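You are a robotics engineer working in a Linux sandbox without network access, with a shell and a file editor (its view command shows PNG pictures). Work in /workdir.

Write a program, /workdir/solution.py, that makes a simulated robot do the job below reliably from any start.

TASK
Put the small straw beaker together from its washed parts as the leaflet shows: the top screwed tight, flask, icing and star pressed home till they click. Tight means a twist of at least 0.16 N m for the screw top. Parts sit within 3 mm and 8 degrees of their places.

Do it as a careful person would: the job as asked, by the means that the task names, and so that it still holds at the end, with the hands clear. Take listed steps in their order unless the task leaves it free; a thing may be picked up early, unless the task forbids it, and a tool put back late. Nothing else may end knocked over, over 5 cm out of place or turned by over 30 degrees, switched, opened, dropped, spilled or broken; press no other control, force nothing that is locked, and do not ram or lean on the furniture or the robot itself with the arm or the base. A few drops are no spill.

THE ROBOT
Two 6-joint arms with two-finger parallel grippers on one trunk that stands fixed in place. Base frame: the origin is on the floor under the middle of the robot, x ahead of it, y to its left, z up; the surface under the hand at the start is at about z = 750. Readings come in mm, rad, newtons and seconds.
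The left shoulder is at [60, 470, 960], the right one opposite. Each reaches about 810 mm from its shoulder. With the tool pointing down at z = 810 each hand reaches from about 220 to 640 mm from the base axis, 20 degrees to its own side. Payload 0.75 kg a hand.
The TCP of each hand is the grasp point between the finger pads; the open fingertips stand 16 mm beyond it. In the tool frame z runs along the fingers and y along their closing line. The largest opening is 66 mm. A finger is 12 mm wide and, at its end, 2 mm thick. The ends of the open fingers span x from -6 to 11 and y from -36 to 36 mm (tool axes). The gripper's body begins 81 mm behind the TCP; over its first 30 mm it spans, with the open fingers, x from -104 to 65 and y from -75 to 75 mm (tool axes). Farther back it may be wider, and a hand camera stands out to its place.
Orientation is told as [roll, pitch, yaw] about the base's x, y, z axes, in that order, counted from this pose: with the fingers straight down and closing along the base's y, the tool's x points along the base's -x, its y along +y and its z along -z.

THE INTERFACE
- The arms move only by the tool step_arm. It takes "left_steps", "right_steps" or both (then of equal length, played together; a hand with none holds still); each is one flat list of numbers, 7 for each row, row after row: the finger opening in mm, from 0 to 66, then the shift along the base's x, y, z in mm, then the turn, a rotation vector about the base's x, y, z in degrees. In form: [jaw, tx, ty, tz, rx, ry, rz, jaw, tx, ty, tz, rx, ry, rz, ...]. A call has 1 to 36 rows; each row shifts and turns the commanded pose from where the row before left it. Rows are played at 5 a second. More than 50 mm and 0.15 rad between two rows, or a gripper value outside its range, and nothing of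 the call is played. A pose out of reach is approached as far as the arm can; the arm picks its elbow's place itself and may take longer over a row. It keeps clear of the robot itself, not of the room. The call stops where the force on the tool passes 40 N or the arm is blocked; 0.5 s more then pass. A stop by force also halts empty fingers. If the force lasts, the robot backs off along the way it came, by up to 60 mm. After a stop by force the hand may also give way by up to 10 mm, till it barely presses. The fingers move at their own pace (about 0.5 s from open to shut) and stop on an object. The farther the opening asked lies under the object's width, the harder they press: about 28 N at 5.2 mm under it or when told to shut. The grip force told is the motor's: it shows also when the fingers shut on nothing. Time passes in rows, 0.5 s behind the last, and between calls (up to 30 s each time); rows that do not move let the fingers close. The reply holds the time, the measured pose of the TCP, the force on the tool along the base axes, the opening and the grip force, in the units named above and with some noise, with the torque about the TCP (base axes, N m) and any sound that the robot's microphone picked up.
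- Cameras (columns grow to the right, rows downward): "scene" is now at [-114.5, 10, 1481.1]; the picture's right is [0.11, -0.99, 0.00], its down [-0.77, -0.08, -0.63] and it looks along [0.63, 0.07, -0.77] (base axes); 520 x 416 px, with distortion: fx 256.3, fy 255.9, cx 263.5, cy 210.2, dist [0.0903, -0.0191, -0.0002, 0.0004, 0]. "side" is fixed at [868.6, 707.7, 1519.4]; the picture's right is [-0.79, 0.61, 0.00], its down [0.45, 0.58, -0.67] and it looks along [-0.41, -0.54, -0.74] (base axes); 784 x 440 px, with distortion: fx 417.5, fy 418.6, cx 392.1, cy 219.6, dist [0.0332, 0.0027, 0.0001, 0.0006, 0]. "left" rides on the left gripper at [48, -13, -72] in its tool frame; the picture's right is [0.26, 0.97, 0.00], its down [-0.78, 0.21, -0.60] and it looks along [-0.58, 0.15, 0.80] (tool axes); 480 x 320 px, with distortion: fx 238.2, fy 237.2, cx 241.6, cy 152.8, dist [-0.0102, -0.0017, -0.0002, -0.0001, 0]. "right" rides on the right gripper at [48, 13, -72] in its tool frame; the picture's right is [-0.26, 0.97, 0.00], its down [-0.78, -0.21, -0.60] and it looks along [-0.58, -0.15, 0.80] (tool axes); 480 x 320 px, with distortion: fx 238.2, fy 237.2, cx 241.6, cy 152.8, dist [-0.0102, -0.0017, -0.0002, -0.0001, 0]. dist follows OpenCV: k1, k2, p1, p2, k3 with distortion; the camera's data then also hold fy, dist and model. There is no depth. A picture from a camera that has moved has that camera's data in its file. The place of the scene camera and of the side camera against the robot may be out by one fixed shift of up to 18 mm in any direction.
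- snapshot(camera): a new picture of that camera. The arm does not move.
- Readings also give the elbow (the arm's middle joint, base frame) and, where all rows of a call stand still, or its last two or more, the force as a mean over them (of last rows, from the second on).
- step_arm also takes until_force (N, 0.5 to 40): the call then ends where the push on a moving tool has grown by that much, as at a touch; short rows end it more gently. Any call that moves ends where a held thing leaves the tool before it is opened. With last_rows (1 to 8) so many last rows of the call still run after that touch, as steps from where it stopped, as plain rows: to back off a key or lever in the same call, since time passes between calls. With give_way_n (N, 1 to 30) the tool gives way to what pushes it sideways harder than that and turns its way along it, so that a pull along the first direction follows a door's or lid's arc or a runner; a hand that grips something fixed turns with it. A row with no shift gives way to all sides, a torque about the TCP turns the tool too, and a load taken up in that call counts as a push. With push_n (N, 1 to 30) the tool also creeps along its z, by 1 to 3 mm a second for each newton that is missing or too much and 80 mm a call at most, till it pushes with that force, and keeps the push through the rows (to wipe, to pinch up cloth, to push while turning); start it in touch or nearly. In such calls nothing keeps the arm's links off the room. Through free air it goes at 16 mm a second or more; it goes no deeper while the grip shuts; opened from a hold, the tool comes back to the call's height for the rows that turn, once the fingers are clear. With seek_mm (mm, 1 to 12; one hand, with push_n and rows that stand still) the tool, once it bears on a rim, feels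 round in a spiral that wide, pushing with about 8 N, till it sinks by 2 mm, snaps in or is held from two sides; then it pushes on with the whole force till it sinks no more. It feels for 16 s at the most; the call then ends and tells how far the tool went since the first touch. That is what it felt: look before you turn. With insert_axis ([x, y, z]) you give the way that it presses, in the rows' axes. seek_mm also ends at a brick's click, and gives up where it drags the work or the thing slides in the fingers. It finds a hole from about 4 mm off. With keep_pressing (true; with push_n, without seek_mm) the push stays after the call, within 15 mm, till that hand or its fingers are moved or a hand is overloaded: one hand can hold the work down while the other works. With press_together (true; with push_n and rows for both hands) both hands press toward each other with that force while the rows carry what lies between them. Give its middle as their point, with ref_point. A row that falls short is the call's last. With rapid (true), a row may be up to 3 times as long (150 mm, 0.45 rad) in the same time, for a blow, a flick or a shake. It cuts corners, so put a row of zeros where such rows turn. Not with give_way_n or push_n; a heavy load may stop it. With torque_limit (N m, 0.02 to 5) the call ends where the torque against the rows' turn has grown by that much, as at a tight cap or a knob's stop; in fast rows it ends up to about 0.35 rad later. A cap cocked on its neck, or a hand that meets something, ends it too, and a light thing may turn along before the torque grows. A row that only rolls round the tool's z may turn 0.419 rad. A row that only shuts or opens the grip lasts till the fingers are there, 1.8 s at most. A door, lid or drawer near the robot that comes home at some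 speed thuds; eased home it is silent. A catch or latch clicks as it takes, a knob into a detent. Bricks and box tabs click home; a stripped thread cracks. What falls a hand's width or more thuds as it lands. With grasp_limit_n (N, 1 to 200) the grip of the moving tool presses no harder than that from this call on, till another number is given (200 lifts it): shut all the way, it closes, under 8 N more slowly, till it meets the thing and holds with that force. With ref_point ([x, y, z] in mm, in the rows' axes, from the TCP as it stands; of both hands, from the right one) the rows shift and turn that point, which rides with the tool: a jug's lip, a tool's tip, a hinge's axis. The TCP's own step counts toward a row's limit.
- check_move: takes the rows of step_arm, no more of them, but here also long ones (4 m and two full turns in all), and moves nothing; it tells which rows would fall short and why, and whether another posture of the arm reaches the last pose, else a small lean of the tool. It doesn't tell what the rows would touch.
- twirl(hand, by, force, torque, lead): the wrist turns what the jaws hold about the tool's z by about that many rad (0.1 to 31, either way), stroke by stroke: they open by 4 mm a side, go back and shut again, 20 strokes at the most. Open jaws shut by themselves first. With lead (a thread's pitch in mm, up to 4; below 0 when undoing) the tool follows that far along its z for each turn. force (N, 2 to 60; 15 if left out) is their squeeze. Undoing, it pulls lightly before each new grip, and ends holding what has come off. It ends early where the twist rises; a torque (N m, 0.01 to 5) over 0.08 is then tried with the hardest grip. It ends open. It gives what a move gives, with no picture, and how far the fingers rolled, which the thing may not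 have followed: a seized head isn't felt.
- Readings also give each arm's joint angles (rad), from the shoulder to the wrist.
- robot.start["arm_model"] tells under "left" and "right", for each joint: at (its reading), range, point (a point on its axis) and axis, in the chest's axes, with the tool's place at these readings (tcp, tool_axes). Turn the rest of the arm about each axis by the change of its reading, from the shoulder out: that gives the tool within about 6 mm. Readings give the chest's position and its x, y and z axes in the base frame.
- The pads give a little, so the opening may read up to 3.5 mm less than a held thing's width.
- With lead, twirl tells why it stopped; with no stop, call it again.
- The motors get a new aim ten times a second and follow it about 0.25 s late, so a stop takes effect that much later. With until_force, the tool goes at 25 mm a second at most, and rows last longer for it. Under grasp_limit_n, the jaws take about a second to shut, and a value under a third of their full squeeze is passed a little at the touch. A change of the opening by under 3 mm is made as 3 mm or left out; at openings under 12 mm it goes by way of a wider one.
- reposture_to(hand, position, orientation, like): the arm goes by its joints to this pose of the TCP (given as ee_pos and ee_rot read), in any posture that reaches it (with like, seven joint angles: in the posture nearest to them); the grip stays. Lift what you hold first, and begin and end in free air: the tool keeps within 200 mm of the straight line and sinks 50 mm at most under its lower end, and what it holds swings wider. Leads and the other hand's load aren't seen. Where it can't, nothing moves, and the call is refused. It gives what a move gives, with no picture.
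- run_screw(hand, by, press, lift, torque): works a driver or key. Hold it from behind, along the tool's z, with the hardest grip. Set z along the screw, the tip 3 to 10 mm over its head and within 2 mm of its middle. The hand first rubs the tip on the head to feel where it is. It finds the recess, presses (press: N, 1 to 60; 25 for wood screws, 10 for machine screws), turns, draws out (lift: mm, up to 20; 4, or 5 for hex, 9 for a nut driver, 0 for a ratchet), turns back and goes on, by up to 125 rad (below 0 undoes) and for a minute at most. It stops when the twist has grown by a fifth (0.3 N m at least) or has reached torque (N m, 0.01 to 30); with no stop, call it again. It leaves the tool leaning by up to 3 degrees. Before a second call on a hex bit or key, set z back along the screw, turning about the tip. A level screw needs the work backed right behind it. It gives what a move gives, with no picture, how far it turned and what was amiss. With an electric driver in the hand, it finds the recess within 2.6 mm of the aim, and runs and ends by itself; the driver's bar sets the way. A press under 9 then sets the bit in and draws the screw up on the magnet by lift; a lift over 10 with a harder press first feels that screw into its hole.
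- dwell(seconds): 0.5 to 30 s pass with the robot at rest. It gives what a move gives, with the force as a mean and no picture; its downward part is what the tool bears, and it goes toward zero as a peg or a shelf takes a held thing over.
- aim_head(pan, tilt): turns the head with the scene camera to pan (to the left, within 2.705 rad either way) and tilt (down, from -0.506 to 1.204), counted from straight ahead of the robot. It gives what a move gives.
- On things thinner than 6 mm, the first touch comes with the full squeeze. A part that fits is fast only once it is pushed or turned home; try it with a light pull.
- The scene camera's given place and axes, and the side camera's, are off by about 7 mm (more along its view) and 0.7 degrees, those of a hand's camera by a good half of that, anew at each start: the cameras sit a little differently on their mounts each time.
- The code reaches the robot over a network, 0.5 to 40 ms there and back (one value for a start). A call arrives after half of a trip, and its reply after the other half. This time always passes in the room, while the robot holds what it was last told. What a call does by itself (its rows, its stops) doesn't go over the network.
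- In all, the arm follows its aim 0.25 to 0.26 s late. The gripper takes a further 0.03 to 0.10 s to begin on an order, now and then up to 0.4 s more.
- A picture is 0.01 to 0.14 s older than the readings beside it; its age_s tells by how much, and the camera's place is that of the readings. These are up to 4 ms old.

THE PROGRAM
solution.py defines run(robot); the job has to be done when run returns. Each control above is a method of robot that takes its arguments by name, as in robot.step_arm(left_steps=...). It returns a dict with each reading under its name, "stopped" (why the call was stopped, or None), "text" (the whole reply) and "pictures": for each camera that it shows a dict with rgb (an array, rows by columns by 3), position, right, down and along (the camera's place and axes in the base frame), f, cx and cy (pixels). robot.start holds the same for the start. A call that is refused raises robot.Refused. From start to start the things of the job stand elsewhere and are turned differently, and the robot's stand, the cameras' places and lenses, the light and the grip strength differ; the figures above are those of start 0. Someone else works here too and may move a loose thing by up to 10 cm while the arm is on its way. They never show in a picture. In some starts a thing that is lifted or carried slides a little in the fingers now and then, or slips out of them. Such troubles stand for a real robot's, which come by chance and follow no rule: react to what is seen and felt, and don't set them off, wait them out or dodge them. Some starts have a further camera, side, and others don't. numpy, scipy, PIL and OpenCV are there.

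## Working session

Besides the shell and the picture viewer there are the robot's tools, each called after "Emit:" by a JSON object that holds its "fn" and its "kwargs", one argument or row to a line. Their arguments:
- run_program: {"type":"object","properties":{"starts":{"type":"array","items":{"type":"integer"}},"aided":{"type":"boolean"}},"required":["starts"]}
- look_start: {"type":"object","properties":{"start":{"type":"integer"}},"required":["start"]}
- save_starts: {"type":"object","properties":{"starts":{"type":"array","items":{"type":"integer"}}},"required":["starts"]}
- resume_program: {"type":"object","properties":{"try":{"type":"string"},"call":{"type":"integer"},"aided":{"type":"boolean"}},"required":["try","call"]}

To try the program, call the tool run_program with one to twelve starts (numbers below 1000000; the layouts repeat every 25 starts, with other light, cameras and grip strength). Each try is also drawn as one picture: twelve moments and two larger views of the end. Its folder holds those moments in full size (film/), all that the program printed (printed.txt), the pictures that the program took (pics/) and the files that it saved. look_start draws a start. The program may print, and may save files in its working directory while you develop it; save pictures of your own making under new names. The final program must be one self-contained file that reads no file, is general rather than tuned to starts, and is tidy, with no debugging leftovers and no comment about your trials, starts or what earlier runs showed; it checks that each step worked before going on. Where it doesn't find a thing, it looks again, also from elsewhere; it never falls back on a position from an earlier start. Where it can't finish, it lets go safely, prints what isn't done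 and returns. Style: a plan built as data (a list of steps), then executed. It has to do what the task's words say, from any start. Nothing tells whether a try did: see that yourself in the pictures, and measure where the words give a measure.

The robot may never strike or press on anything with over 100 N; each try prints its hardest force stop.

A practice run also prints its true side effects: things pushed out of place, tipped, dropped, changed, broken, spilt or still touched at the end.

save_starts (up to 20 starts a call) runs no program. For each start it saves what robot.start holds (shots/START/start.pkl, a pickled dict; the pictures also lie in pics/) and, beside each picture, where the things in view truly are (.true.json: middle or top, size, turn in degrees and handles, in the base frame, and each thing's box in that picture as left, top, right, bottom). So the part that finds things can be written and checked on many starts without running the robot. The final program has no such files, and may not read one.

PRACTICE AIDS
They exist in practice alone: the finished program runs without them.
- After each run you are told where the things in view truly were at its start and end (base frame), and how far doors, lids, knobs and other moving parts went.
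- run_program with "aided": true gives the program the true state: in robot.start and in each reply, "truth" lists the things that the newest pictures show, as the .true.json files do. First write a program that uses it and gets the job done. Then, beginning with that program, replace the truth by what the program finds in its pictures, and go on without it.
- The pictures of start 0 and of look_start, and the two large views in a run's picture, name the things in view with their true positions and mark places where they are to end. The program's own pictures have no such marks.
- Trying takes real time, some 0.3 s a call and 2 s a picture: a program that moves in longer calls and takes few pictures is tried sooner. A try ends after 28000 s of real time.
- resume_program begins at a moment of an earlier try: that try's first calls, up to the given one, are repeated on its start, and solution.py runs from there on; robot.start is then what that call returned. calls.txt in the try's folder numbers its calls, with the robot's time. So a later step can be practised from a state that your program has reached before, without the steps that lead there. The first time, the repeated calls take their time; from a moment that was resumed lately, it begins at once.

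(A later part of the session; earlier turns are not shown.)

```bash
cd /workdir && ls && wc -l src/*.py dev/*.py && cat src/a_geom.py
```

```text
dev
pics
runs
shots
solution.py
src
start0
view
   190 src/a_geom.py
   128 src/b_parts.py
   329 src/c_vision.py
   281 src/e_motion.py
   120 src/f_grasp.py
   248 src/g_job.py
    13 dev/an8.py
     8 dev/an8b.py
     7 dev/an9.py
     8 dev/build.py
    17 dev/c1.py
    28 dev/core.py
    27 dev/cover.py
    14 dev/ct1.py
    38 dev/exp8.py
    36 dev/exp9.py
    34 dev/fing.py
    20 dev/fitboard.py
    26 dev/fitkin.py
    63 dev/fitshape.py
    41 dev/fk2.py
    27 dev/fk3.py
    33 dev/fk4.py
    65 dev/hooks.py
    11 dev/kin0.py
    10 dev/lag.py
    77 dev/lib0.py
    14 dev/mont.py
    20 dev/plantest.py
    10 dev/run_dev.py
    31 dev/shapes.py
     7 dev/tri.py
    24 dev/truth.py
     9 dev/v1.py
     4 dev/v2.py
    12 dev/zoom.py
  2030 total
"""Puts the small straw beaker together from its washed parts, as the leaflet shows.

Both hand cameras survey the table. Fitting models of the parts to these pictures finds the parts
and calibrates the arms. Each part is then picked, measured in the hand, lined up over the beaker
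by sight, set down by feel and checked. Lengths are in mm, angles in rad.
"""
import itertools
from dataclasses import dataclass, field

import cv2
import numpy as np
from scipy.spatial import cKDTree
from scipy.spatial.transform import Rotation

# ---------------------------------------------------------------- geometry and kinematics

TABLE = 750.0
X, Y, Z = np.eye(3)
DEG = np.pi / 180
HANDS = ("left", "right")
OTHER = {"left": "right", "right": "left"}
SIDE = {"left": 1, "right": -1}
SHOULDER = {hand: np.array([60.0, 470.0 * SIDE[hand], 960.0]) for hand in HANDS}
UPPER_ARM, FOREARM, HAND_LENGTH = np.array([59.55, 0.0, 300.0]), 300.0, 199.8
JOINT_LOW = np.array([-3.054, -1.815, 0.035, -3.054, -1.832, -3.054])
JOINT_HIGH = np.array([3.054, 1.221, 3.106, 3.054, 2.199, 3.054])
TOOL_DOWN = np.diag([-1.0, 1.0, -1.0])
OPEN = 66.0


def unit(v):
    return np.asarray(v, float) / np.linalg.norm(v)


def turn(rotvec):
    return cv2.Rodrigues(np.asarray(rotvec, float))[0]


def rotvec_of(rotation):
    return Rotation.from_matrix(rotation).as_rotvec()


def wrap(angle, period=2 * np.pi):
    return (angle + period / 2) % period - period / 2


def heading(v):
    return np.arctan2(v[1], v[0])


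def angle_between(a, b):
    return np.arccos(np.clip(np.dot(unit(a), unit(b)), -1, 1))


def swing(a, b):
    """The smallest rotation that takes direction a to direction b."""
    axis = np.cross(a, b)
    return turn(axis / (np.linalg.norm(axis) + 1e-12) * angle_between(a, b))


def frame(position=(0, 0, 0), rotation=np.eye(3)):
    pose = np.eye(4)
    pose[:3, :3], pose[:3, 3] = rotation, position
    return pose


def inverse(pose):
    return frame(-pose[:3, :3].T @ pose[:3, 3], pose[:3, :3].T)


def shifted(pose, shift):
    return frame(pose[:3, 3] + shift, pose[:3, :3])


def apply(pose, points):
    return np.asarray(points, float) @ pose[:3, :3].T + pose[:3, 3]


def blend(a, b, share):
    rotation = turn(share * rotvec_of(b[:3, :3] @ a[:3, :3].T)) @ a[:3, :3]
    return frame(a[:3, 3] + share * (b[:3, 3] - a[:3, 3]), rotation)


def tool_rotation(yaw, lean=0.0):
    """Fingers down and closing level, their tips leaning toward the heading yaw."""
    return turn(yaw * Z) @ turn(-lean * Y) @ TOOL_DOWN


def forward(hand, q):
    """The tool's pose, the elbow and the wrist at the joint angles q."""
    spin = -SIDE[hand] * Z
    rotation = turn(q[0] * spin) @ turn(q[1] * Y)
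    elbow = SHOULDER[hand] + rotation @ UPPER_ARM
    rotation = rotation @ turn(q[2] * Y)
    wrist = elbow + FOREARM * rotation[:, 2]
    rotation = rotation @ turn(q[3] * spin) @ turn(q[4] * Y) @ turn(q[5] * spin)
    return frame(wrist + HAND_LENGTH * rotation[:, 2], rotation), elbow, wrist


def joints_for(hand, pose):
    """Joint angles for a tool pose with the elbow up; None where the wrist is out of reach."""
    wrist = pose[:3, 3] - HAND_LENGTH * pose[:3, 2] - SHOULDER[hand]
    length, crook = np.linalg.norm(UPPER_ARM), np.arctan2(UPPER_ARM[0], UPPER_ARM[2])
    cosine = (wrist @ wrist - length ** 2 - FOREARM ** 2) / (2 * length * FOREARM)
    if abs(cosine) >= 1:
        return None
    bend, waist = np.arccos(cosine), heading(wrist)
    shoulder = (np.arctan2(np.hypot(*wrist[:2]), wrist[2]) - crook
                - np.arctan2(FOREARM * np.sin(bend), length + FOREARM * cosine))
    rest = (turn(waist * Z) @ turn((shoulder + bend + crook) * Y)).T @ pose[:3, :3]
    sign = -SIDE[hand]
    return np.array([sign * waist, shoulder, bend + crook, sign * heading(rest[:, 2]),
                     np.arccos(np.clip(rest[2, 2], -1, 1)), sign * np.arctan2(rest[2, 1], -rest[2, 0])])


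# ---------------------------------------------------------------- meshes


def skin(rings, closed=False):
    """Triangles over a row of vertex rings; the ends are capped unless the row closes on itself."""
    rings = np.asarray(rings, float)
    count, size = rings.shape[:2]
    vertices, faces = rings.reshape(-1, 3), []
    for i, j in itertools.product(range(count - 1 + closed), range(size)):
        a, b = i * size + j, i * size + (j + 1) % size
        c, d = (i + 1) % count * size + (j + 1) % size, (i + 1) % count * size + j
        faces += [(a, b, c), (a, c, d)]
    if not closed:
        last, centre = (count - 1) * size, len(vertices)
        vertices = np.vstack([vertices, rings[0].mean(0), rings[-1].mean(0)])
        for j in range(size):
            faces += [(centre, (j + 1) % size, j), (centre + 1, last + j, last + (j + 1) % size)]
    faces = np.array(faces)
    return vertices, faces if np.linalg.det(vertices[faces]).sum() > 0 else faces[:, ::-1]


def lathe(profile, hollow=True, at=(0, 0), sides=40):
    """A turned body from (radius, height) points; a hollow one's profile is its wall's section."""
    angles = np.arange(sides) * 2 * np.pi / sides
    return skin([np.c_[at[0] + r * np.cos(angles), at[1] + r * np.sin(angles), np.full(sides, z)]
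                 for r, z in profile], hollow)


def ring(inner, outer, low, high, at=(0, 0)):
    return lathe([(inner, low), (outer, low), (outer, high), (inner, high)], at=at)


def box(low, high):
    corners = [(low[0], low[1]), (high[0], low[1]), (high[0], high[1]), (low[0], high[1])]
    return skin([[(x, y, z) for x, y in corners] for z in (low[2], high[2])])


def tube(path, radius):
    """A round bar along (x, z) points."""
    path = np.array([(x, 0.0, z) for x, z in path])
    angles = np.arange(12)[:, None] * np.pi / 6
    return skin([point + radius * (np.cos(angles) * Y + np.sin(angles) * np.cross(unit(along), Y))
                 for point, along in zip(path, np.gradient(path, axis=0))])


class Mesh:
    """Closed pieces of triangles, with each edge's two faces."""

    def __init__(self, *pieces):
        starts = np.cumsum([0] + [len(vertices) for vertices, _ in pieces])
        self.vertices = np.vstack([vertices for vertices, _ in pieces])
        self.faces = np.vstack([faces + start for (_, faces), start in zip(pieces, starts)])
        corners = self.vertices[self.faces]
        normals = np.cross(corners[:, 1] - corners[:, 0], corners[:, 2] - corners[:, 0])
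        self.areas = np.linalg.norm(normals, axis=1) / 2
        self.normals = normals / (2 * self.areas[:, None] + 1e-12)
        self.middles = corners.mean(1)
        pairs = np.sort(np.stack([self.faces, np.roll(self.faces, -1, 1)], 2).reshape(-1, 2), 1)
        order = np.lexsort(pairs.T)
        self.edges, self.sides = pairs[order[::2]], order.reshape(-1, 2) // 3
        self.sharp = (self.normals[self.sides[:, 0]] * self.normals[self.sides[:, 1]]).sum(1) < 0.6
        self.centre = (self.vertices.min(0) + self.vertices.max(0)) / 2
        self.radius = np.linalg.norm(self.vertices - self.centre, axis=1).max()

    def facing(self, eye):
        return ((eye - self.middles) * self.normals).sum(1) > 0

    def cloud(self, spacing):
        """Points all over the surface, about that far apart."""
        random = np.random.default_rng(0)
        count = int(8 * self.areas.sum() / spacing ** 2)
        faces = random.choice(len(self.faces), count, p=self.areas / self.areas.sum())
        points = (random.dirichlet([1, 1, 1], count)[:, :, None] * self.vertices[self.faces[faces]]).sum(1)
        points = np.vstack([self.vertices, points])
        return points[np.unique(np.round(points / spacing), axis=0, return_index=True)[1]]
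```

```bash
cd /workdir && cat src/b_parts.py
```

```text
# ---------------------------------------------------------------- the things of the job


@dataclass
class Grip:
    """Where the fingers meet a part: they close across its axis, on a point of its x-z plane."""
    height: float
    width: float
    depth: float
    squeeze: float
    spins: tuple = tuple(range(0, 360, 10))
    aside: float = 0.0
    closing: float = 0.0


@dataclass
class Part:
    """A thing's shape about its own axis, z, and how it looks, lies and may be held."""
    name: str
    mesh: Mesh
    colour: complex = None
    stands_out: callable = None
    rests: tuple = (0,)
    grips: tuple = ()
    symmetry: float = 0.0
    reversible: bool = False
    clear: bool = False
    trusted: callable = lambda points: np.ones(len(points), bool)

    def __post_init__(self):
        self.cloud = self.mesh.cloud(max(2.0, self.mesh.radius / 30))
        self.sparse = self.mesh.cloud(max(5.0, self.mesh.radius / 9))


def chroma(rgb):
    """Hue and saturation as one complex number."""
    red, green, blue = np.moveaxis(np.asarray(rgb, np.float32), -1, 0)
    light = (red + green + blue) / 3 + 15
    return (red - (green + blue) / 2) / light + 0.866j * (green - blue) / light


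def brightness(rgb):
    return np.log(rgb.sum(-1) + 30)


def darkness(rgb):
    return -brightness(rgb)


def blueness(rgb):
    return 2.5 * (np.log(rgb[..., 2] + 15) - np.log(rgb[..., 0] + 15))


def finger_mesh(side):
    sections = [(17.8, -1.6, 8.4, 0, 1.5), (-32, -19.1, 18.2, 4.6, 23.3), (-44, -29, 29, 5, 28), (-58, -29, 29, 5, 28)]
    return Mesh(skin([[(back, side * inner, z), (front, side * inner, z), (front, side * outer, z),
                       (back, side * outer, z)] for z, back, front, inner, outer in sections]))


def collar_mesh():
    handle = np.array([(30, 1), (49.5, -0.3), (56.2, -6.5), (61.8, -26), (61.4, -32.2), (54.8, -46.8), (50.5, -56)])
    return Mesh(ring(21.5, 28, 0, 4.8), tube(handle, 4.2), tube(handle * [-1, 1], 4.2))


def icing_mesh():
    angles = np.arange(40) * np.pi / 20
    profile = [(4, 0, 0), (24.4, 0, 0.6), (26.2, 1.9, 0.6), (26.2, 9, 0.6), (21.7, 14.8, 0.4), (10, 17, 0), (4, 17.5, 0)]
    return Mesh(skin([np.c_[(r + wave * np.cos(8 * angles))[:, None] * np.c_[np.cos(angles), np.sin(angles)],
                            np.full(40, z)] for r, z, wave in profile], closed=True))


def star_mesh():
    angles, radii = np.arange(10) * np.pi / 5, np.tile([20, 12.1], 5)
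    faces = [np.c_[radii * np.sin(angles), np.full(10, y), 37.5 + radii * np.cos(angles)] for y in (-5.3, 5.3)]
    return Mesh(skin(faces), ring(4.2, 7.5, 0, 26.6))


def board_mesh():
    return Mesh(box((-130, -75, 0), (130, 75, 8)), ring(4.5, 8, 7, 55, (95, 45)),
                box((-101, -64, 7), (-89, -16, 22)), lathe([(15, 21), (15, 26.5)], False, (-95, -40)),
                box((-41, -46, 7), (36, -34, 22)), lathe([(8, 21), (8, 26.5)], False, (-25, -40)),
                lathe([(23, 7), (23, 76), (20, 76), (20, 82)], False, (-35, 35)),
                lathe([(3, 7), (3, 28)], False, (95, -40), 12))


def leaflet_mesh():
    return Mesh(skin([[(x, 0, 0), (x, 147, 265), (x, 149, 264), (x, 2, 0)] for x in (-210, 210)]))


ACROSS, NEARLY_ACROSS = (0, 180), (0, 15, 30, 150, 165, 180, 195, 210, 330, 345)
PARTS = {part.name: part for part in [
    Part("boot", Mesh(lathe([(28, 0), (32, 0), (36, 35.3), (28, 35.3)])), stands_out=brightness,
         grips=[Grip(28, 8, 6, 20, closing=31.5)]),
    Part("flask", Mesh(lathe([(25.8, 0), (25.8, 107.5), (20.3, 108.6), (20.3, 133), (17.5, 133), (17.5, 113)], False)),
         stands_out=blueness, rests=(90, 0), grips=[Grip(75, 52, 12, 40), Grip(92, 52, 12, 40)], clear=True),
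    Part("band", Mesh(ring(27, 30, 0, 31.6)), chroma((170, 150, 25)), rests=(0, 90), reversible=True,
         grips=[Grip(23, 60, 6, 6)]),
    Part("collar", collar_mesh(), chroma((215, 115, 160)), rests=(0, 68), symmetry=np.pi,
         grips=[Grip(2.4, 56, 5, 15, NEARLY_ACROSS)]),
    Part("sieve", Mesh(lathe([(14.6, 0), (16.1, 2.8), (16.1, 95.8), (20.4, 95.8), (20.4, 97.6), (16.3, 97.6),
                              (16.3, 101), (14.4, 101), (14.4, 80)], False)),
         chroma((190, 45, 40)), rests=(0, 87, 180), grips=[Grip(96.7, 41, 3, 12)]),
    Part("seal", Mesh(ring(16.9, 20.4, 0, 4.8)), chroma((45, 100, 185)), reversible=True,
         grips=[Grip(2.4, 41, 2, 4)]),
    Part("top", Mesh(lathe([(22, 0), (27.1, 0), (27.1, 27.4), (8.8, 27.4), (8.8, 39), (4, 39), (4, 24), (22, 24)])),
         chroma((135, 75, 42)), rests=(0, 90, 155), grips=[Grip(17, 54, 8, 20)]),
    Part("straw", Mesh(lathe([(3.5, 0), (3.5, 106.5), (7.3, 106.5), (7.3, 109.7), (3.5, 109.7), (3.5, 139)],
                             False, sides=20)),
         chroma((180, 100, 22)), rests=(88,), grips=[Grip(126, 7, 5, 8)]),
    Part("loop", Mesh(ring(10, 15, 0, 4.2), ring(11, 15, 0, 4.2, (48, 0)), box((12, -5, 0.01), (35.5, 5, 4.19))),
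         chroma((135, 90, 190)), symmetry=2 * np.pi, reversible=True, grips=[Grip(2.1, 30, 4, 10, ACROSS, aside=48)]),
    Part("icing", icing_mesh(), chroma((110, 190, 175)), rests=(0, 180), symmetry=np.pi / 4,
         grips=[Grip(5.5, 52, 3.5, 15)]),
    Part("star", star_mesh(), chroma((215, 115, 160)), rests=(93,), symmetry=np.pi,
         grips=[Grip(43.7, 38, 4, 25, (90, 270))]),
    Part("board", board_mesh(), stands_out=brightness, symmetry=2 * np.pi),
    Part("leaflet", leaflet_mesh(), stands_out=brightness, symmetry=2 * np.pi),
]}
ON_BOARD = {"seal": frame((-95, -40, 22)), "loop": frame((-25, -40, 22)), "straw": frame((95, 45, 8))}

FINGER_TIP, FINGER_MIDDLE = 17.8, 3.4
HAND_BOXES = np.array([[(-40, -76, -125), (40, 76, -78)], [(30, -32, -110), (68, 32, -58)],
                       [(-110, -35, -190), (0, 35, -78)], [(-35, -40, -235), (35, 40, -111)]], float)
HAND_PIECES = {side: Part("finger", finger_mesh(side), stands_out=darkness, trusted=lambda points: points[:, 2] > -20)
               for side in (-1, 1)}
HAND_PIECES[0] = Part("gripper", Mesh(*(box(*corners) for corners in HAND_BOXES)))
```

```bash
cd /workdir && cat src/c_vision.py
```

```text
# ---------------------------------------------------------------- fitting models to pictures

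RESTING = (15, 15, 0.4, 0.3 * DEG, 0.3 * DEG, 15 * DEG)
LOOSE = (8, 8, 0.8, 1.5 * DEG, 1.5 * DEG, 10 * DEG)
HELD = (2, 2, 2, 4 * DEG, 4 * DEG, 4 * DEG)


class Unknown:
    """Numbers to be estimated, with the spread that is expected of them around zero."""

    def __init__(self, spread):
        self.spread = np.array(spread, float)
        self.x = np.zeros(len(spread))


@dataclass
class Posture:
    """An arm as its motors tell it."""
    pose: np.ndarray
    joints: np.ndarray
    width: float


class Calibration(Unknown):
    """How an arm and its camera differ from their readings: base pose, joint zeros, camera mount."""

    def __init__(self, hand):
        super().__init__([6, 6, 3, DEG, DEG, 1.5 * DEG, DEG, DEG, 2 * DEG, 2 * DEG, 2 * DEG,
                          3, 3, 3, 0.6 * DEG, 0.6 * DEG, 0.6 * DEG])
        self.hand = hand
        self.told_mount = None

    def base(self):
        rotation, shoulder = turn(self.x[3:6]), SHOULDER[self.hand]
        return frame(shoulder + self.x[:3] - rotation @ shoulder, rotation)

    def zeros(self):
        return np.append(0, self.x[6:11])

    def correction(self, joints):
        true = self.base() @ forward(self.hand, joints + self.zeros())[0]
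        return true @ inverse(forward(self.hand, joints)[0])

    def tool(self, posture):
        return self.correction(posture.joints) @ posture.pose

    def mount(self):
        return self.told_mount @ frame(self.x[11:14], turn(self.x[14:17]))


class Body(Unknown):
    """A rigid thing in the room or in a hand; x shifts it and turns it about its middle."""

    def __init__(self, part, home, spread=RESTING, hand=None):
        super().__init__(spread)
        self.part, self.home, self.hand = part, home, hand
        self.pivot = apply(home, part.mesh.centre)

    @property
    def pose(self):
        rotation = turn(self.x[3:])
        return frame(self.pivot + self.x[:3] - rotation @ self.pivot, rotation) @ self.home

    @property
    def centre(self):
        return self.pivot + self.x[:3]

    def anew(self, spread):
        return Body(self.part, self.pose, spread, self.hand)

    def pose_in(self, view):
        return view.tool(self.hand) @ self.pose if self.hand else self.pose


class HandPiece:
    """A finger (side 1 or -1), placed by the opening read with each picture, or the gripper's body (side 0)."""

    def __init__(self, hand, side):
        self.part, self.hand, self.side = HAND_PIECES[side], hand, side

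    def pose_in(self, view):
        return view.tool(self.hand) @ frame(self.side * view.postures[self.hand].width / 2 * Y)


class View(Unknown):
    """A hand camera's picture; x is the small error of the pose that it was taken from."""

    def __init__(self, hand, picture, postures, calibrations):
        super().__init__([0.3, 0.3, 0.3, 0.06 * DEG, 0.06 * DEG, 0.06 * DEG])
        self.hand, self.postures, self.calibrations = hand, postures, calibrations
        axes = np.column_stack([picture["right"], picture["down"], picture["along"]])
        self.told = frame(picture["position"], Rotation.from_matrix(axes).as_matrix())
        self.focal = np.array([picture["f"], picture.get("fy", picture["f"])])
        self.middle = np.array([picture["cx"], picture["cy"]])
        self.radial = picture.get("dist", (0, 0))[:2]
        self.height, self.width = picture["rgb"].shape[:2]
        self.fingers = [HandPiece(hand, side) for side in (-1, 1)]
        self.hands = self.fingers + [HandPiece(OTHER[hand], side) for side in (-1, 0, 1)]
        self.rgb = balanced(picture["rgb"])

    def tool(self, hand):
        calibration, posture = self.calibrations[hand], self.postures[hand]
        if hand != self.hand:
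            return calibration.tool(posture)
        told = self.told @ frame(self.x[:3], turn(self.x[3:])) @ inverse(calibration.told_mount)
        return calibration.correction(posture.joints) @ told

    def camera(self):
        return self.tool(self.hand) @ self.calibrations[self.hand].mount()

    def sees(self, body):
        """The body's pose in the camera's frame."""
        return inverse(self.camera()) @ body.pose_in(self)

    def project(self, points):
        flat = points[..., :2] / np.maximum(points[..., 2:], 1.0)
        square = np.minimum((flat ** 2).sum(-1, keepdims=True), 2.0)
        return flat * (1 + square * (self.radial[0] + square * self.radial[1])) * self.focal + self.middle

    def inside(self, pixels, margin=0):
        return np.all((pixels >= margin) & (pixels <= [self.width - 1 - margin, self.height - 1 - margin]), -1)

    def triangles(self, body):
        """The body's faces that are turned to the camera, in the camera's frame."""
        pose, mesh = self.sees(body), body.part.mesh
        corners = apply(pose, mesh.vertices)[mesh.faces[mesh.facing(inverse(pose)[:3, 3])]]
        return corners[corners[:, :, 2].min(1) > 3]

    def mask(self, *bodies):
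        mask = np.zeros((self.height, self.width), np.uint8)
        for body in bodies:
            for corners in np.clip(self.project(self.triangles(body)) * 8, -1e5, 1e5).round().astype(np.int32):
                cv2.fillConvexPoly(mask, corners, 1, shift=3)
        return mask


def balanced(rgb):
    """The picture with its commonest colour, the table's, made neutral."""
    rgb = rgb.astype(np.float32)
    pixels = rgb[::4, ::4].reshape(-1, 3)
    light = pixels.mean(1)
    pixels = pixels[(light >= np.percentile(light, 45)) & (light < 245)]
    if len(pixels) == 0:
        return rgb
    level = np.median(pixels.mean(1))
    cast = np.median(pixels / (pixels.mean(1, keepdims=True) + 1e-3), axis=0)
    return (rgb / np.maximum(cast, 0.3) * (120 / max(level, 20))).astype(np.float32)


def likeness(rgb, part):
    """From 0 to 1: how much these colours are the part's."""
    ratio = chroma(rgb) / part.colour
    strength = np.clip((np.abs(ratio) - 0.25) / 0.35, 0, 1)
    return strength * np.exp(-(np.angle(ratio) / 0.35) ** 4)


def covered(points, triangles, slack):
    """Which points, in the camera's frame, lie behind one of the triangles."""
    if len(points) == 0:
        return np.zeros(0, bool)
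    rays = points / points[:, 2:]
    flat = triangles[:, :, :2] / triangles[:, :, 2:]
    near = np.all((flat.max(1) >= rays[:, :2].min(0)) & (flat.min(1) <= rays[:, :2].max(0)), 1)
    triangles = triangles[near & (np.abs(np.linalg.det(triangles)) > 1e-3)]
    shares = np.linalg.inv(triangles).astype(np.float32)
    a, b, c = (rays.astype(np.float32) @ shares[:, :, k].T for k in range(3))
    return ((a >= 0) & (b >= 0) & (c >= 0) & ((a + b + c) * (points[:, 2:] - slack) > 1)).any(1)


def outline(view, body, others):
    """Visible points of the body's edges, their normals in the picture, and which bound its shape."""
    pose, mesh = view.sees(body), body.part.mesh
    front = mesh.facing(inverse(pose)[:3, 3])[mesh.sides]
    ends = apply(pose, mesh.vertices)[mesh.edges]
    rim = front[:, 0] != front[:, 1]
    chosen = np.flatnonzero((rim | (mesh.sharp & front.all(1))) & (ends[:, :, 2].min(1) > 3))
    lengths = np.linalg.norm(np.diff(view.project(ends[chosen]), axis=1)[:, 0], axis=1)
    total = np.cumsum(np.minimum(lengths, 600))
    marks = np.arange(1.5, total[-1] if len(total) else 0, 3.0)
    slot = np.searchsorted(total, marks)
    share = ((total[slot] - marks) / np.minimum(lengths[slot], 600))[:, None]
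    edge = chosen[slot]
    points = ends[edge, 0] * share + ends[edge, 1] * (1 - share)
    planes = np.cross(ends[edge, 0], ends[edge, 1])
    planes *= -np.sign((planes * apply(pose, mesh.middles[mesh.sides[edge, 0]])).sum(1))[:, None]
    normals = planes[:, :2] / (np.linalg.norm(planes[:, :2], axis=1, keepdims=True) + 1e-9)
    keep = view.inside(view.project(points), 4) & body.part.trusted(apply(inverse(pose), points))
    points, normals, edge, share = points[keep], normals[keep], edge[keep], share[keep]
    step = np.c_[normals / view.focal, np.zeros(len(points))] * points[:, 2:]
    own = view.triangles(body)
    keep = ~covered(points + 0.05 * step, own, 0.6)
    others = [view.triangles(other) for other in others if other is not body and not other.part.clear]
    for side in (-2.5, 2.5) if others else ():
        keep &= ~covered(points + side * step, np.vstack(others), -1.5)
    outer = rim[edge] & ~covered(points + 1.5 * step, own, -1e4)
    return apply(inverse(pose), points[keep]), normals[keep], outer[keep]


@dataclass
class Match:
    """Points of a body's edges and the lines in a picture that they were found on."""
    view: View
    body: Body
    points: np.ndarray
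    normals: np.ndarray
    found: np.ndarray
    weights: np.ndarray
    outer: np.ndarray

    def misses(self):
        pixels = self.view.project(apply(self.view.sees(self.body), self.points))
        return ((pixels - self.found) * self.normals).sum(1)

    def agreed(self):
        """Which of the points that bound the body's shape were found where they belong."""
        return ((np.abs(self.misses()) < 1.0) & (self.weights > 0.25))[self.outer]


def match(view, body, others, reach):
    """Looks for each edge point along its normal, up to reach pixels off."""
    part = body.part
    points, normals, outer = outline(view, body, [*others, *view.hands])
    if reach > 3 and not part.clear:
        points, normals, outer = points[outer], normals[outer], outer[outer]
    pixels = view.project(apply(view.sees(body), points))
    if len(points) == 0:
        return Match(view, body, points, normals, pixels, np.zeros(0), outer)
    offsets = np.arange(-reach - 3, reach + 3.1, 0.5)
    lines = pixels[:, None] + offsets[:, None] * normals[:, None]
    along = (normals[:, ::-1] * [-1, 1])[:, None]
    colours = sum(cv2.remap(view.rgb, (lines + k * along).astype(np.float32), None, cv2.INTER_CUBIC,
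                            borderMode=cv2.BORDER_REPLICATE) for k in (-1, 0, 1)) / 3
    within, beyond = colours[:, 3:-9], colours[:, 9:-3]
    slope = colours[:, 7:-5] - colours[:, 5:-7]
    change = beyond - within
    change -= 0.6 * change.mean(-1, keepdims=True)
    contrast = np.linalg.norm(change, axis=-1)
    steepness = np.maximum((slope * change).sum(-1) / (contrast + 1e-6), 0)
    if part.colour is None:
        fitting = np.where(part.stands_out(np.maximum(within, 0)) > part.stands_out(np.maximum(beyond, 0)), 1.0, 0.1)
    else:
        fitting = likeness(colours[:, 2:-10], part) * (1 - 0.6 * likeness(colours[:, 10:-2], part))
    fitting = np.where(outer[:, None], fitting, 0.4)
    offsets = offsets[6:-6]
    peak = np.zeros(steepness.shape, bool)
    peak[:, 1:-1] = (steepness[:, 1:-1] >= steepness[:, :-2]) & (steepness[:, 1:-1] > steepness[:, 2:])
    quality = peak * fitting * steepness / (steepness + 6)
    best = np.clip(np.argmax(quality * np.exp(-0.5 * (offsets / reach) ** 2), 1), 1, len(offsets) - 2)
    rows = np.arange(len(points))
    before, top, after = (steepness[rows, best + k] for k in (-1, 0, 1))
    offset = offsets[best] + 0.25 * np.clip((after - before) / (2 * top - before - after + 1e-6), -1, 1)
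    weights = np.where(top > 2.5, quality[rows, best], 0)
    return Match(view, body, points, normals, pixels + offset[:, None] * normals, weights, outer)


def adjust(matches, unknowns, tolerance=0.7, rounds=3):
    """Robust least squares of the unknowns on the matched edges; gives their covariance."""
    sizes = np.cumsum([0] + [len(unknown.x) for unknown in unknowns])
    columns = {id(unknown): np.arange(a, b) for unknown, a, b in zip(unknowns, sizes, sizes[1:])}
    prior = np.concatenate([unknown.spread for unknown in unknowns]) ** -2.0
    matches = [m for m in matches if len(m.points)]
    links = [sensitivity(m, [u for u in unknowns if bears_on(u, m)]) for m in matches]
    for _ in range(rounds):
        normal = np.diag(prior)
        gradient = prior * np.concatenate([unknown.x for unknown in unknowns])
        for m, (used, link) in zip(matches, links):
            if not used:
                continue
            seen = apply(m.view.sees(m.body), m.points)
            pull = m.normals * m.view.focal / seen[:, 2:]
            pull = np.c_[pull, -(pull * seen[:, :2]).sum(1) / seen[:, 2]]
            jacobian = np.c_[pull, np.cross(seen, pull)] @ link
            misses = ((m.view.project(seen) - m.found) * m.normals).sum(1)
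            weights = m.weights / (1 + (misses / tolerance) ** 2) ** 2 / max(tolerance, 0.8) ** 2
            index = np.concatenate([columns[id(unknown)] for unknown in used])
            normal[np.ix_(index, index)] += jacobian.T @ (jacobian * weights[:, None])
            gradient[index] += jacobian.T @ (misses * weights)
        step = np.linalg.solve(normal, -gradient)
        for unknown in unknowns:
            unknown.x += step[columns[id(unknown)]]
    return np.linalg.inv(normal)


def bears_on(unknown, m):
    if isinstance(unknown, Calibration):
        return unknown.hand in (m.view.hand, m.body.hand)
    return unknown is m.view or unknown is m.body


def sensitivity(m, unknowns, step=1e-5):
    """How the body moves in the camera's frame with each of the unknown numbers."""
    back, twists = inverse(m.view.sees(m.body)), []
    for unknown in unknowns:
        for k in range(len(unknown.x)):
            unknown.x[k] += step
            moved = m.view.sees(m.body) @ back / step
            unknown.x[k] -= step
            twists.append([*moved[:3, 3], moved[2, 1], moved[0, 2], moved[1, 0]])
    return unknowns, np.array(twists).T


def refine(views, bodies, others, reaches=(12, 6, 3, 2)):
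    """Fits the bodies to the pictures, from coarse to fine; gives the last matches."""
    for reach in reaches:
        matches = [match(view, body, others, reach) for view in views for body in bodies]
        adjust(matches, [*bodies, *views], max(reach / 3, 0.5))
    return matches


def support(matches, body):
    """The share of the body's visible outline that the pictures bear out."""
    agreed = np.concatenate([m.agreed() for m in matches if m.body is body])
    return agreed.sum() / (len(agreed) + 4)


def calibrate_mount(view):
    """Places the camera on its hand by the fingers' edges, trying from several sides."""
    calibration, tried = view.calibrations[view.hand], []
    for start in itertools.product((-4, 0, 4), repeat=3):
        calibration.x[11:] = [*start, 0, 0, 0]
        for reach in (12, 8, 4):
            matches = [match(view, finger, [], reach) for finger in view.fingers]
            adjust(matches, [calibration], reach / 3, 2)
        tried.append((np.concatenate([m.agreed() for m in matches]).mean(), list(calibration.x)))
        if tried[-1][0] > 0.95:
            break
    calibration.x[:] = max(tried)[1]
```

```bash
cd /workdir && cat src/e_motion.py
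```

```text
# ---------------------------------------------------------------- moving the arms

JOINT_STIFFNESS = np.array([60, 350, 300, 15, 55, 15]) * 1000.0
LINK_RADIUS = 45.0
PLATFORM_EDGE, PLATFORM_TOP = 235.0, 790.0


class Setback(Exception):
    """Something did not go as planned; the step is taken again from a fresh look."""


def strain(joints):
    """How awkward a posture is: next to a limit, stretched out, or with the wrist nearly straight."""
    if joints is None:
        return np.inf
    slack = np.minimum(joints - JOINT_LOW, JOINT_HIGH - joints)
    slack[1], slack[2], slack[4] = min(slack[1], joints[1] + 0.9), min(slack[2], joints[2] - 0.4), min(slack[4], joints[4] - 0.1)
    if slack.min() < 0.1:
        return np.inf
    return 0.03 * (slack ** -2.0).sum() + 0.15 * joints[3] ** 2 + 0.03 * joints[5] ** 2


def finger_distance(points, opening):
    """About how far points in the tool's frame are from the fingers."""
    x, y, z = points.T
    back, side = FINGER_TIP - z, np.abs(y) - opening / 2
    beyond = np.array([np.maximum(-back, back - 98),
                       np.maximum(-side, np.maximum(0.92 * (side - 1.8 - 0.44 * back), side - 28)),
                       np.maximum(np.maximum(0.94 * (-2.5 - 0.36 * back - x), 0.97 * (x - 9 - 0.24 * back)), np.abs(x) - 29)])
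    return np.linalg.norm(np.maximum(beyond, 0), axis=0) + np.minimum(beyond.max(0), 0)


def box_distance(points):
    beyond = np.abs(points[:, None] - HAND_BOXES.mean(1)) - np.diff(HAND_BOXES, axis=1)[:, 0] / 2
    return np.sqrt((np.maximum(beyond, 0) ** 2).sum(2).min(1))


def link_distance(points, start, end):
    along = np.clip((points - start) @ (end - start) / ((end - start) @ (end - start)), 0, 1)
    return np.linalg.norm(points - start - along[:, None] * (end - start), axis=1) - LINK_RADIUS


def hand_corners(opening):
    tips = [(x, y * (opening / 2 + 1.8), FINGER_TIP) for x in (-2.5, 9) for y in (-1, 1)]
    knuckles = [(x, y * (opening / 2 + 28), -44) for x in (-29, 29) for y in (-1, 1)]
    return np.vstack([tips, knuckles, HAND_PIECES[0].mesh.vertices])


def headroom(points):
    """How high the lowest of the points is over the table or the robot's platform."""
    over_platform = np.maximum(points[:, 2] - PLATFORM_TOP, points[:, 0] - PLATFORM_EDGE)
    return min(points[:, 2].min() - TABLE, over_platform.min())


class Room:
    """Points of everything that an arm has to keep clear of."""
    CELL, FAR = 24.0, 40.0

    def __init__(self, clouds):
        self.points = np.vstack([*clouds, (0, 0, -1000)])
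        cells, self.cell_of = np.unique(np.round(self.points / self.CELL), axis=0, return_inverse=True)
        self.cells, self.tree = cells * self.CELL, cKDTree(self.points)

    def gap(self, arm, joints, opening, load=None):
        """The least distance of the hand, the forearm and a load in the tool's frame from the points."""
        tool, elbow, wrist = arm.links(joints)

        def distance(points):
            local = apply(inverse(tool), points)
            bulky = np.minimum(box_distance(local), link_distance(points, elbow, wrist))
            return np.minimum(finger_distance(local, opening), bulky - 6)

        rough = distance(self.cells)
        near = self.points[(rough < min(rough.min() + self.CELL, self.FAR) + self.CELL)[self.cell_of.ravel()]]
        gap = min(distance(near).min(initial=self.FAR), headroom(apply(tool, hand_corners(opening))))
        if load is not None:
            carried = apply(tool, load)
            gap = min(gap, headroom(carried), self.tree.query(carried, distance_upper_bound=self.FAR)[0].min())
        return gap

    def hides(self, eye, point, spare):
        """Whether something stands between the eye and the last stretch before the point."""
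        ray = point + np.arange(spare, np.linalg.norm(eye - point), 6)[:, None] * unit(eye - point)
        return self.tree.query(ray, distance_upper_bound=10)[0].min(initial=10) < 10


class Arm:
    """One arm: its calibration, what it was last told, and what it holds."""

    def __init__(self, rig, hand):
        self.rig, self.hand = rig, hand
        self.calibration = Calibration(hand)
        self.aim, self.jaw = self.joints, OPEN
        self.held = self.hold = None

    @property
    def posture(self):
        reading, hand = self.rig.reading, self.hand
        rotation = Rotation.from_euler("xyz", reading[f"{hand}_ee_rot"]).as_matrix() @ TOOL_DOWN
        return Posture(frame(reading[f"{hand}_ee_pos"], rotation), np.delete(reading[f"{hand}_joint angles"], 2),
                       reading[f"{hand}_width"])

    @property
    def joints(self):
        return self.posture.joints

    @property
    def pose(self):
        return self.calibration.tool(self.posture)

    @property
    def force(self):
        return np.array(self.rig.reading[f"{self.hand}_ft_force"])

    @property
    def held_pose(self):
        return self.pose @ self.held.pose

    @property
    def load(self):
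        return None if self.held is None else apply(self.held.pose, self.held.part.sparse)

    def links(self, joints):
        tool, elbow, wrist = forward(self.hand, joints + self.calibration.zeros())
        base = self.calibration.base()
        return base @ tool, apply(base, elbow), apply(base, wrist)

    def solve(self, pose):
        joints = joints_for(self.hand, inverse(self.calibration.base()) @ pose)
        return None if joints is None else joints - self.calibration.zeros()

    def cloud(self, joints=None):
        """Points of the hand, its load and the forearm, as the other arm has to respect them."""
        tool, elbow, wrist = self.links(self.joints if joints is None else joints)
        pieces = [HAND_PIECES[side].sparse + side * self.posture.width / 2 * Y for side in (-1, 0, 1)]
        pieces += [] if self.held is None else [self.load]
        girth = LINK_RADIUS * np.vstack([np.eye(3), -np.eye(3)])
        return np.vstack([apply(tool, np.vstack(pieces)), *(np.linspace(elbow, wrist, 12) + out for out in girth)])

    def follow(self, postures, pace=40.0, rest=0, **options):
        """Moves by the joints through the postures, at most pace mm a row."""
        poses = [forward(self.hand, self.aim)[0]]
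        for start, end in zip([self.aim, *postures], postures):
            probes = [forward(self.hand, joints)[0] for joints in np.linspace(start, end, 9)]
            need = max(max(np.linalg.norm(b[:3, 3] - a[:3, 3]) / pace,
                           np.linalg.norm(rotvec_of(b[:3, :3] @ a[:3, :3].T)) / 0.14) for a, b in zip(probes, probes[1:]))
            count = int(max(8 * need, np.abs(end - start).max() / 0.16)) + 1
            poses += [forward(self.hand, joints)[0] for joints in np.linspace(start, end, count + 1)[1:]]
            self.aim = end
        poses += poses[-1:] * rest
        rows = [[self.jaw, *(b - a)[:3, 3], *rotvec_of(b[:3, :3] @ a[:3, :3].T) / DEG] for a, b in zip(poses, poses[1:])]
        for first in range(0, len(rows), 36):
            steps = {f"{self.hand}_steps": np.ravel(rows[first:first + 36]).tolist()}
            reply = self.rig.call("step_arm", **steps, **options)
            if reply["stopped"] or "out of reach" in reply["text"]:
                self.aim = self.joints
                raise Setback(f"the {self.hand} arm was stopped: {reply['stopped'] or 'out of reach'}")

    def set_jaw(self, opening, squeeze=200):
        self.jaw = float(opening)
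        self.follow([], rest=3, grasp_limit_n=squeeze)

    def nudge(self, point, shift, twist=np.zeros(3), push=np.zeros(3)):
        """Shifts the aim, turns it about a point of the tool, and sets it off so far as to add a push there."""
        aim = self.links(self.aim)[0]
        rotation = turn(twist) @ aim[:3, :3]
        joints = self.solve(frame(apply(aim, point) + shift - rotation @ point, rotation))
        if joints is None or np.abs(joints - self.aim).max() > 0.6:
            raise Setback(f"the {self.hand} arm is at the end of its reach")
        levers = [apply(self.links(self.aim + 1e-4 * joint)[0], point) - apply(aim, point) for joint in np.eye(6)]
        self.follow([joints + 1e4 * np.dot(levers, push) / JOINT_STIFFNESS], pace=10)

    def miss(self, goal, point, way):
        """How far the point still has to go along the way, how far it is off that line, and the turn to make."""
        pose = self.pose
        miss = apply(goal, point) - apply(pose, point)
        twist = rotvec_of(goal[:3, :3] @ pose[:3, :3].T)
        return miss @ way, miss - (miss @ way) * way, twist * (np.linalg.norm(twist) > 0.5 * DEG)

    def glide(self, goal, way, point=np.zeros(3), within=1.5, pace=20.0, feel=7.0):
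        """Steers a point of the tool along a line to the goal; gives the distance left if it met something."""
        free = -self.force @ way + 8
        for _ in range(45):
            ahead, aside, twist = self.miss(goal, point, way)
            off = np.linalg.norm(aside)
            note(f"   glide ahead {ahead:.1f} off {np.round(aside, 1)} twist {np.linalg.norm(twist) / DEG:.1f} push {-self.force @ way:.1f}")  #dbg
            if ahead < 0.7 and off < within:
                break
            step = 0 if ahead < 0.7 or off > within + 0.25 * ahead else np.clip(0.6 * ahead, 1.2, pace)
            self.nudge(point, 0.8 * aside + step * way, 0.6 * twist)
            left, push = self.miss(goal, point, way)[0], -self.force @ way
            if push > free + feel:
                self.nudge(point, -0.5 * step * way)
                note(f"   met at {left:.1f} push {push:.1f} free {free:.1f}")  #dbg
                return max(left, 0.1)
            if ahead - left > max(0.7 * step, 0.8):
                free = min(push, free + 1)
        return 0.0

    def press(self, goal, point, force, done):
        """Pushes a point of the tool straight down, ever harder, till done() or the force is reached."""
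        start, added = self.force[2], 0
        while added < 2 * force and self.force[2] - start < force and self.force[2] < 32 and not done():
            _, aside, twist = self.miss(goal, point, -Z)
            self.nudge(point, 0.5 * aside, 0.4 * twist, -3 * Z)
            added += 3
            note(f"   press {added} left {self.miss(goal, point, -Z)[0]:.1f} off {np.round(aside, 1)} force {self.force}")  #dbg
        self.nudge(point, np.zeros(3), push=np.clip(self.force[2] - start, 0, added) * Z)

    def raised(self, joints, height):
        """A posture with the tool higher, and nearer to the shoulder if need be."""
        pose = self.links(joints)[0]
        inward = unit((SHOULDER[self.hand] - pose[:3, 3]) * [1, 1, 0])
        for pull in (0, 0.3, 0.7):
            higher = self.solve(shifted(pose, height * (Z + pull * inward)))
            if strain(higher) < np.inf and np.abs(higher - joints).max() < 1.2:
                return higher
        return joints - height / 500 * np.eye(6)[1]

    def route(self, goal, room):
        """Postures that lead to the goal clear of the room, and well above the table between the ends."""
        ends, load, opening = [self.joints, goal], self.load, self.posture.width
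        extent = hand_corners(opening) if load is None else np.vstack([hand_corners(opening), load])
        tools = [self.links(joints)[0] for joints in ends]
        gaps = np.array([room.gap(self, joints, opening, load) for joints in ends])
        heights = np.array([headroom(apply(tool, extent)) for tool in tools])

        def clear(start, end):
            count = int(np.abs(end - start) @ [30, 30, 25, 10, 12, 6]) + 2
            for share in np.random.default_rng(0).permutation(np.linspace(0, 1, count)):
                joints = start + share * (end - start)
                tool = self.links(joints)[0]
                away = np.array([(tool - near)[:3, 3] for near in tools])
                floor = min(100, *(heights - 6 + 0.5 * np.linalg.norm(away[:, :2], axis=1)))
                margin = min(22, *(gaps - 3 + 0.12 * np.linalg.norm(away, axis=1)))
                if headroom(apply(tool, extent)) < floor or room.gap(self, joints, opening, load) < margin:
                    return False
            return True

        random = np.random.default_rng(0)
        for attempt in range(250):
            scale = min(attempt / 60, 1.5)
            stops = [self.raised(joints, random.uniform(20, 70 + 150 * scale))
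                     + scale * random.normal(size=6) * [0.1, 0.05, 0.1, 0, 0, 0] for joints in ends]
            if attempt > 20 and attempt % 2:
                stops.insert(1, np.mean(stops, 0) + scale * random.normal(size=6) * [0.2, 0.2, 0.3, 0, 0.2, 0.5])
            path = [ends[0], *([[], stops[:1], stops[1:]][attempt] if attempt < 3 else stops), goal]
            if all(strain(stop) < np.inf for stop in path[1:-1]) and all(map(clear, path, path[1:])):
                return path[1:]
        return None


class Rig:
    """The robot, its latest readings and what it has heard."""

    def __init__(self, robot):
        self.robot, self.reading, self.clicks = robot, robot.start, 0
        self.arms = {hand: Arm(self, hand) for hand in HANDS}
        for hand, arm in self.arms.items():
            view = self.view(hand, robot.start)
            arm.calibration.told_mount = inverse(arm.posture.pose) @ view.told
            calibrate_mount(view)

    def call(self, control, **arguments):
        try:
            self.reading = getattr(self.robot, control)(**arguments)
        except self.robot.Refused as refusal:
            for arm in self.arms.values():
                arm.aim = arm.joints
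            raise Setback(f"{control} was refused: {refusal}") from refusal
        self.clicks += "click" in self.reading["text"]
        log_reply(self.reading)  #dbg
        return self.reading

    def view(self, hand, reply=None):
        reply = reply or self.robot.snapshot(camera=hand)
        log_view(self, hand, reply)  #dbg
        return View(hand, reply["pictures"][hand], {name: arm.posture for name, arm in self.arms.items()},
                    {name: arm.calibration for name, arm in self.arms.items()})
```

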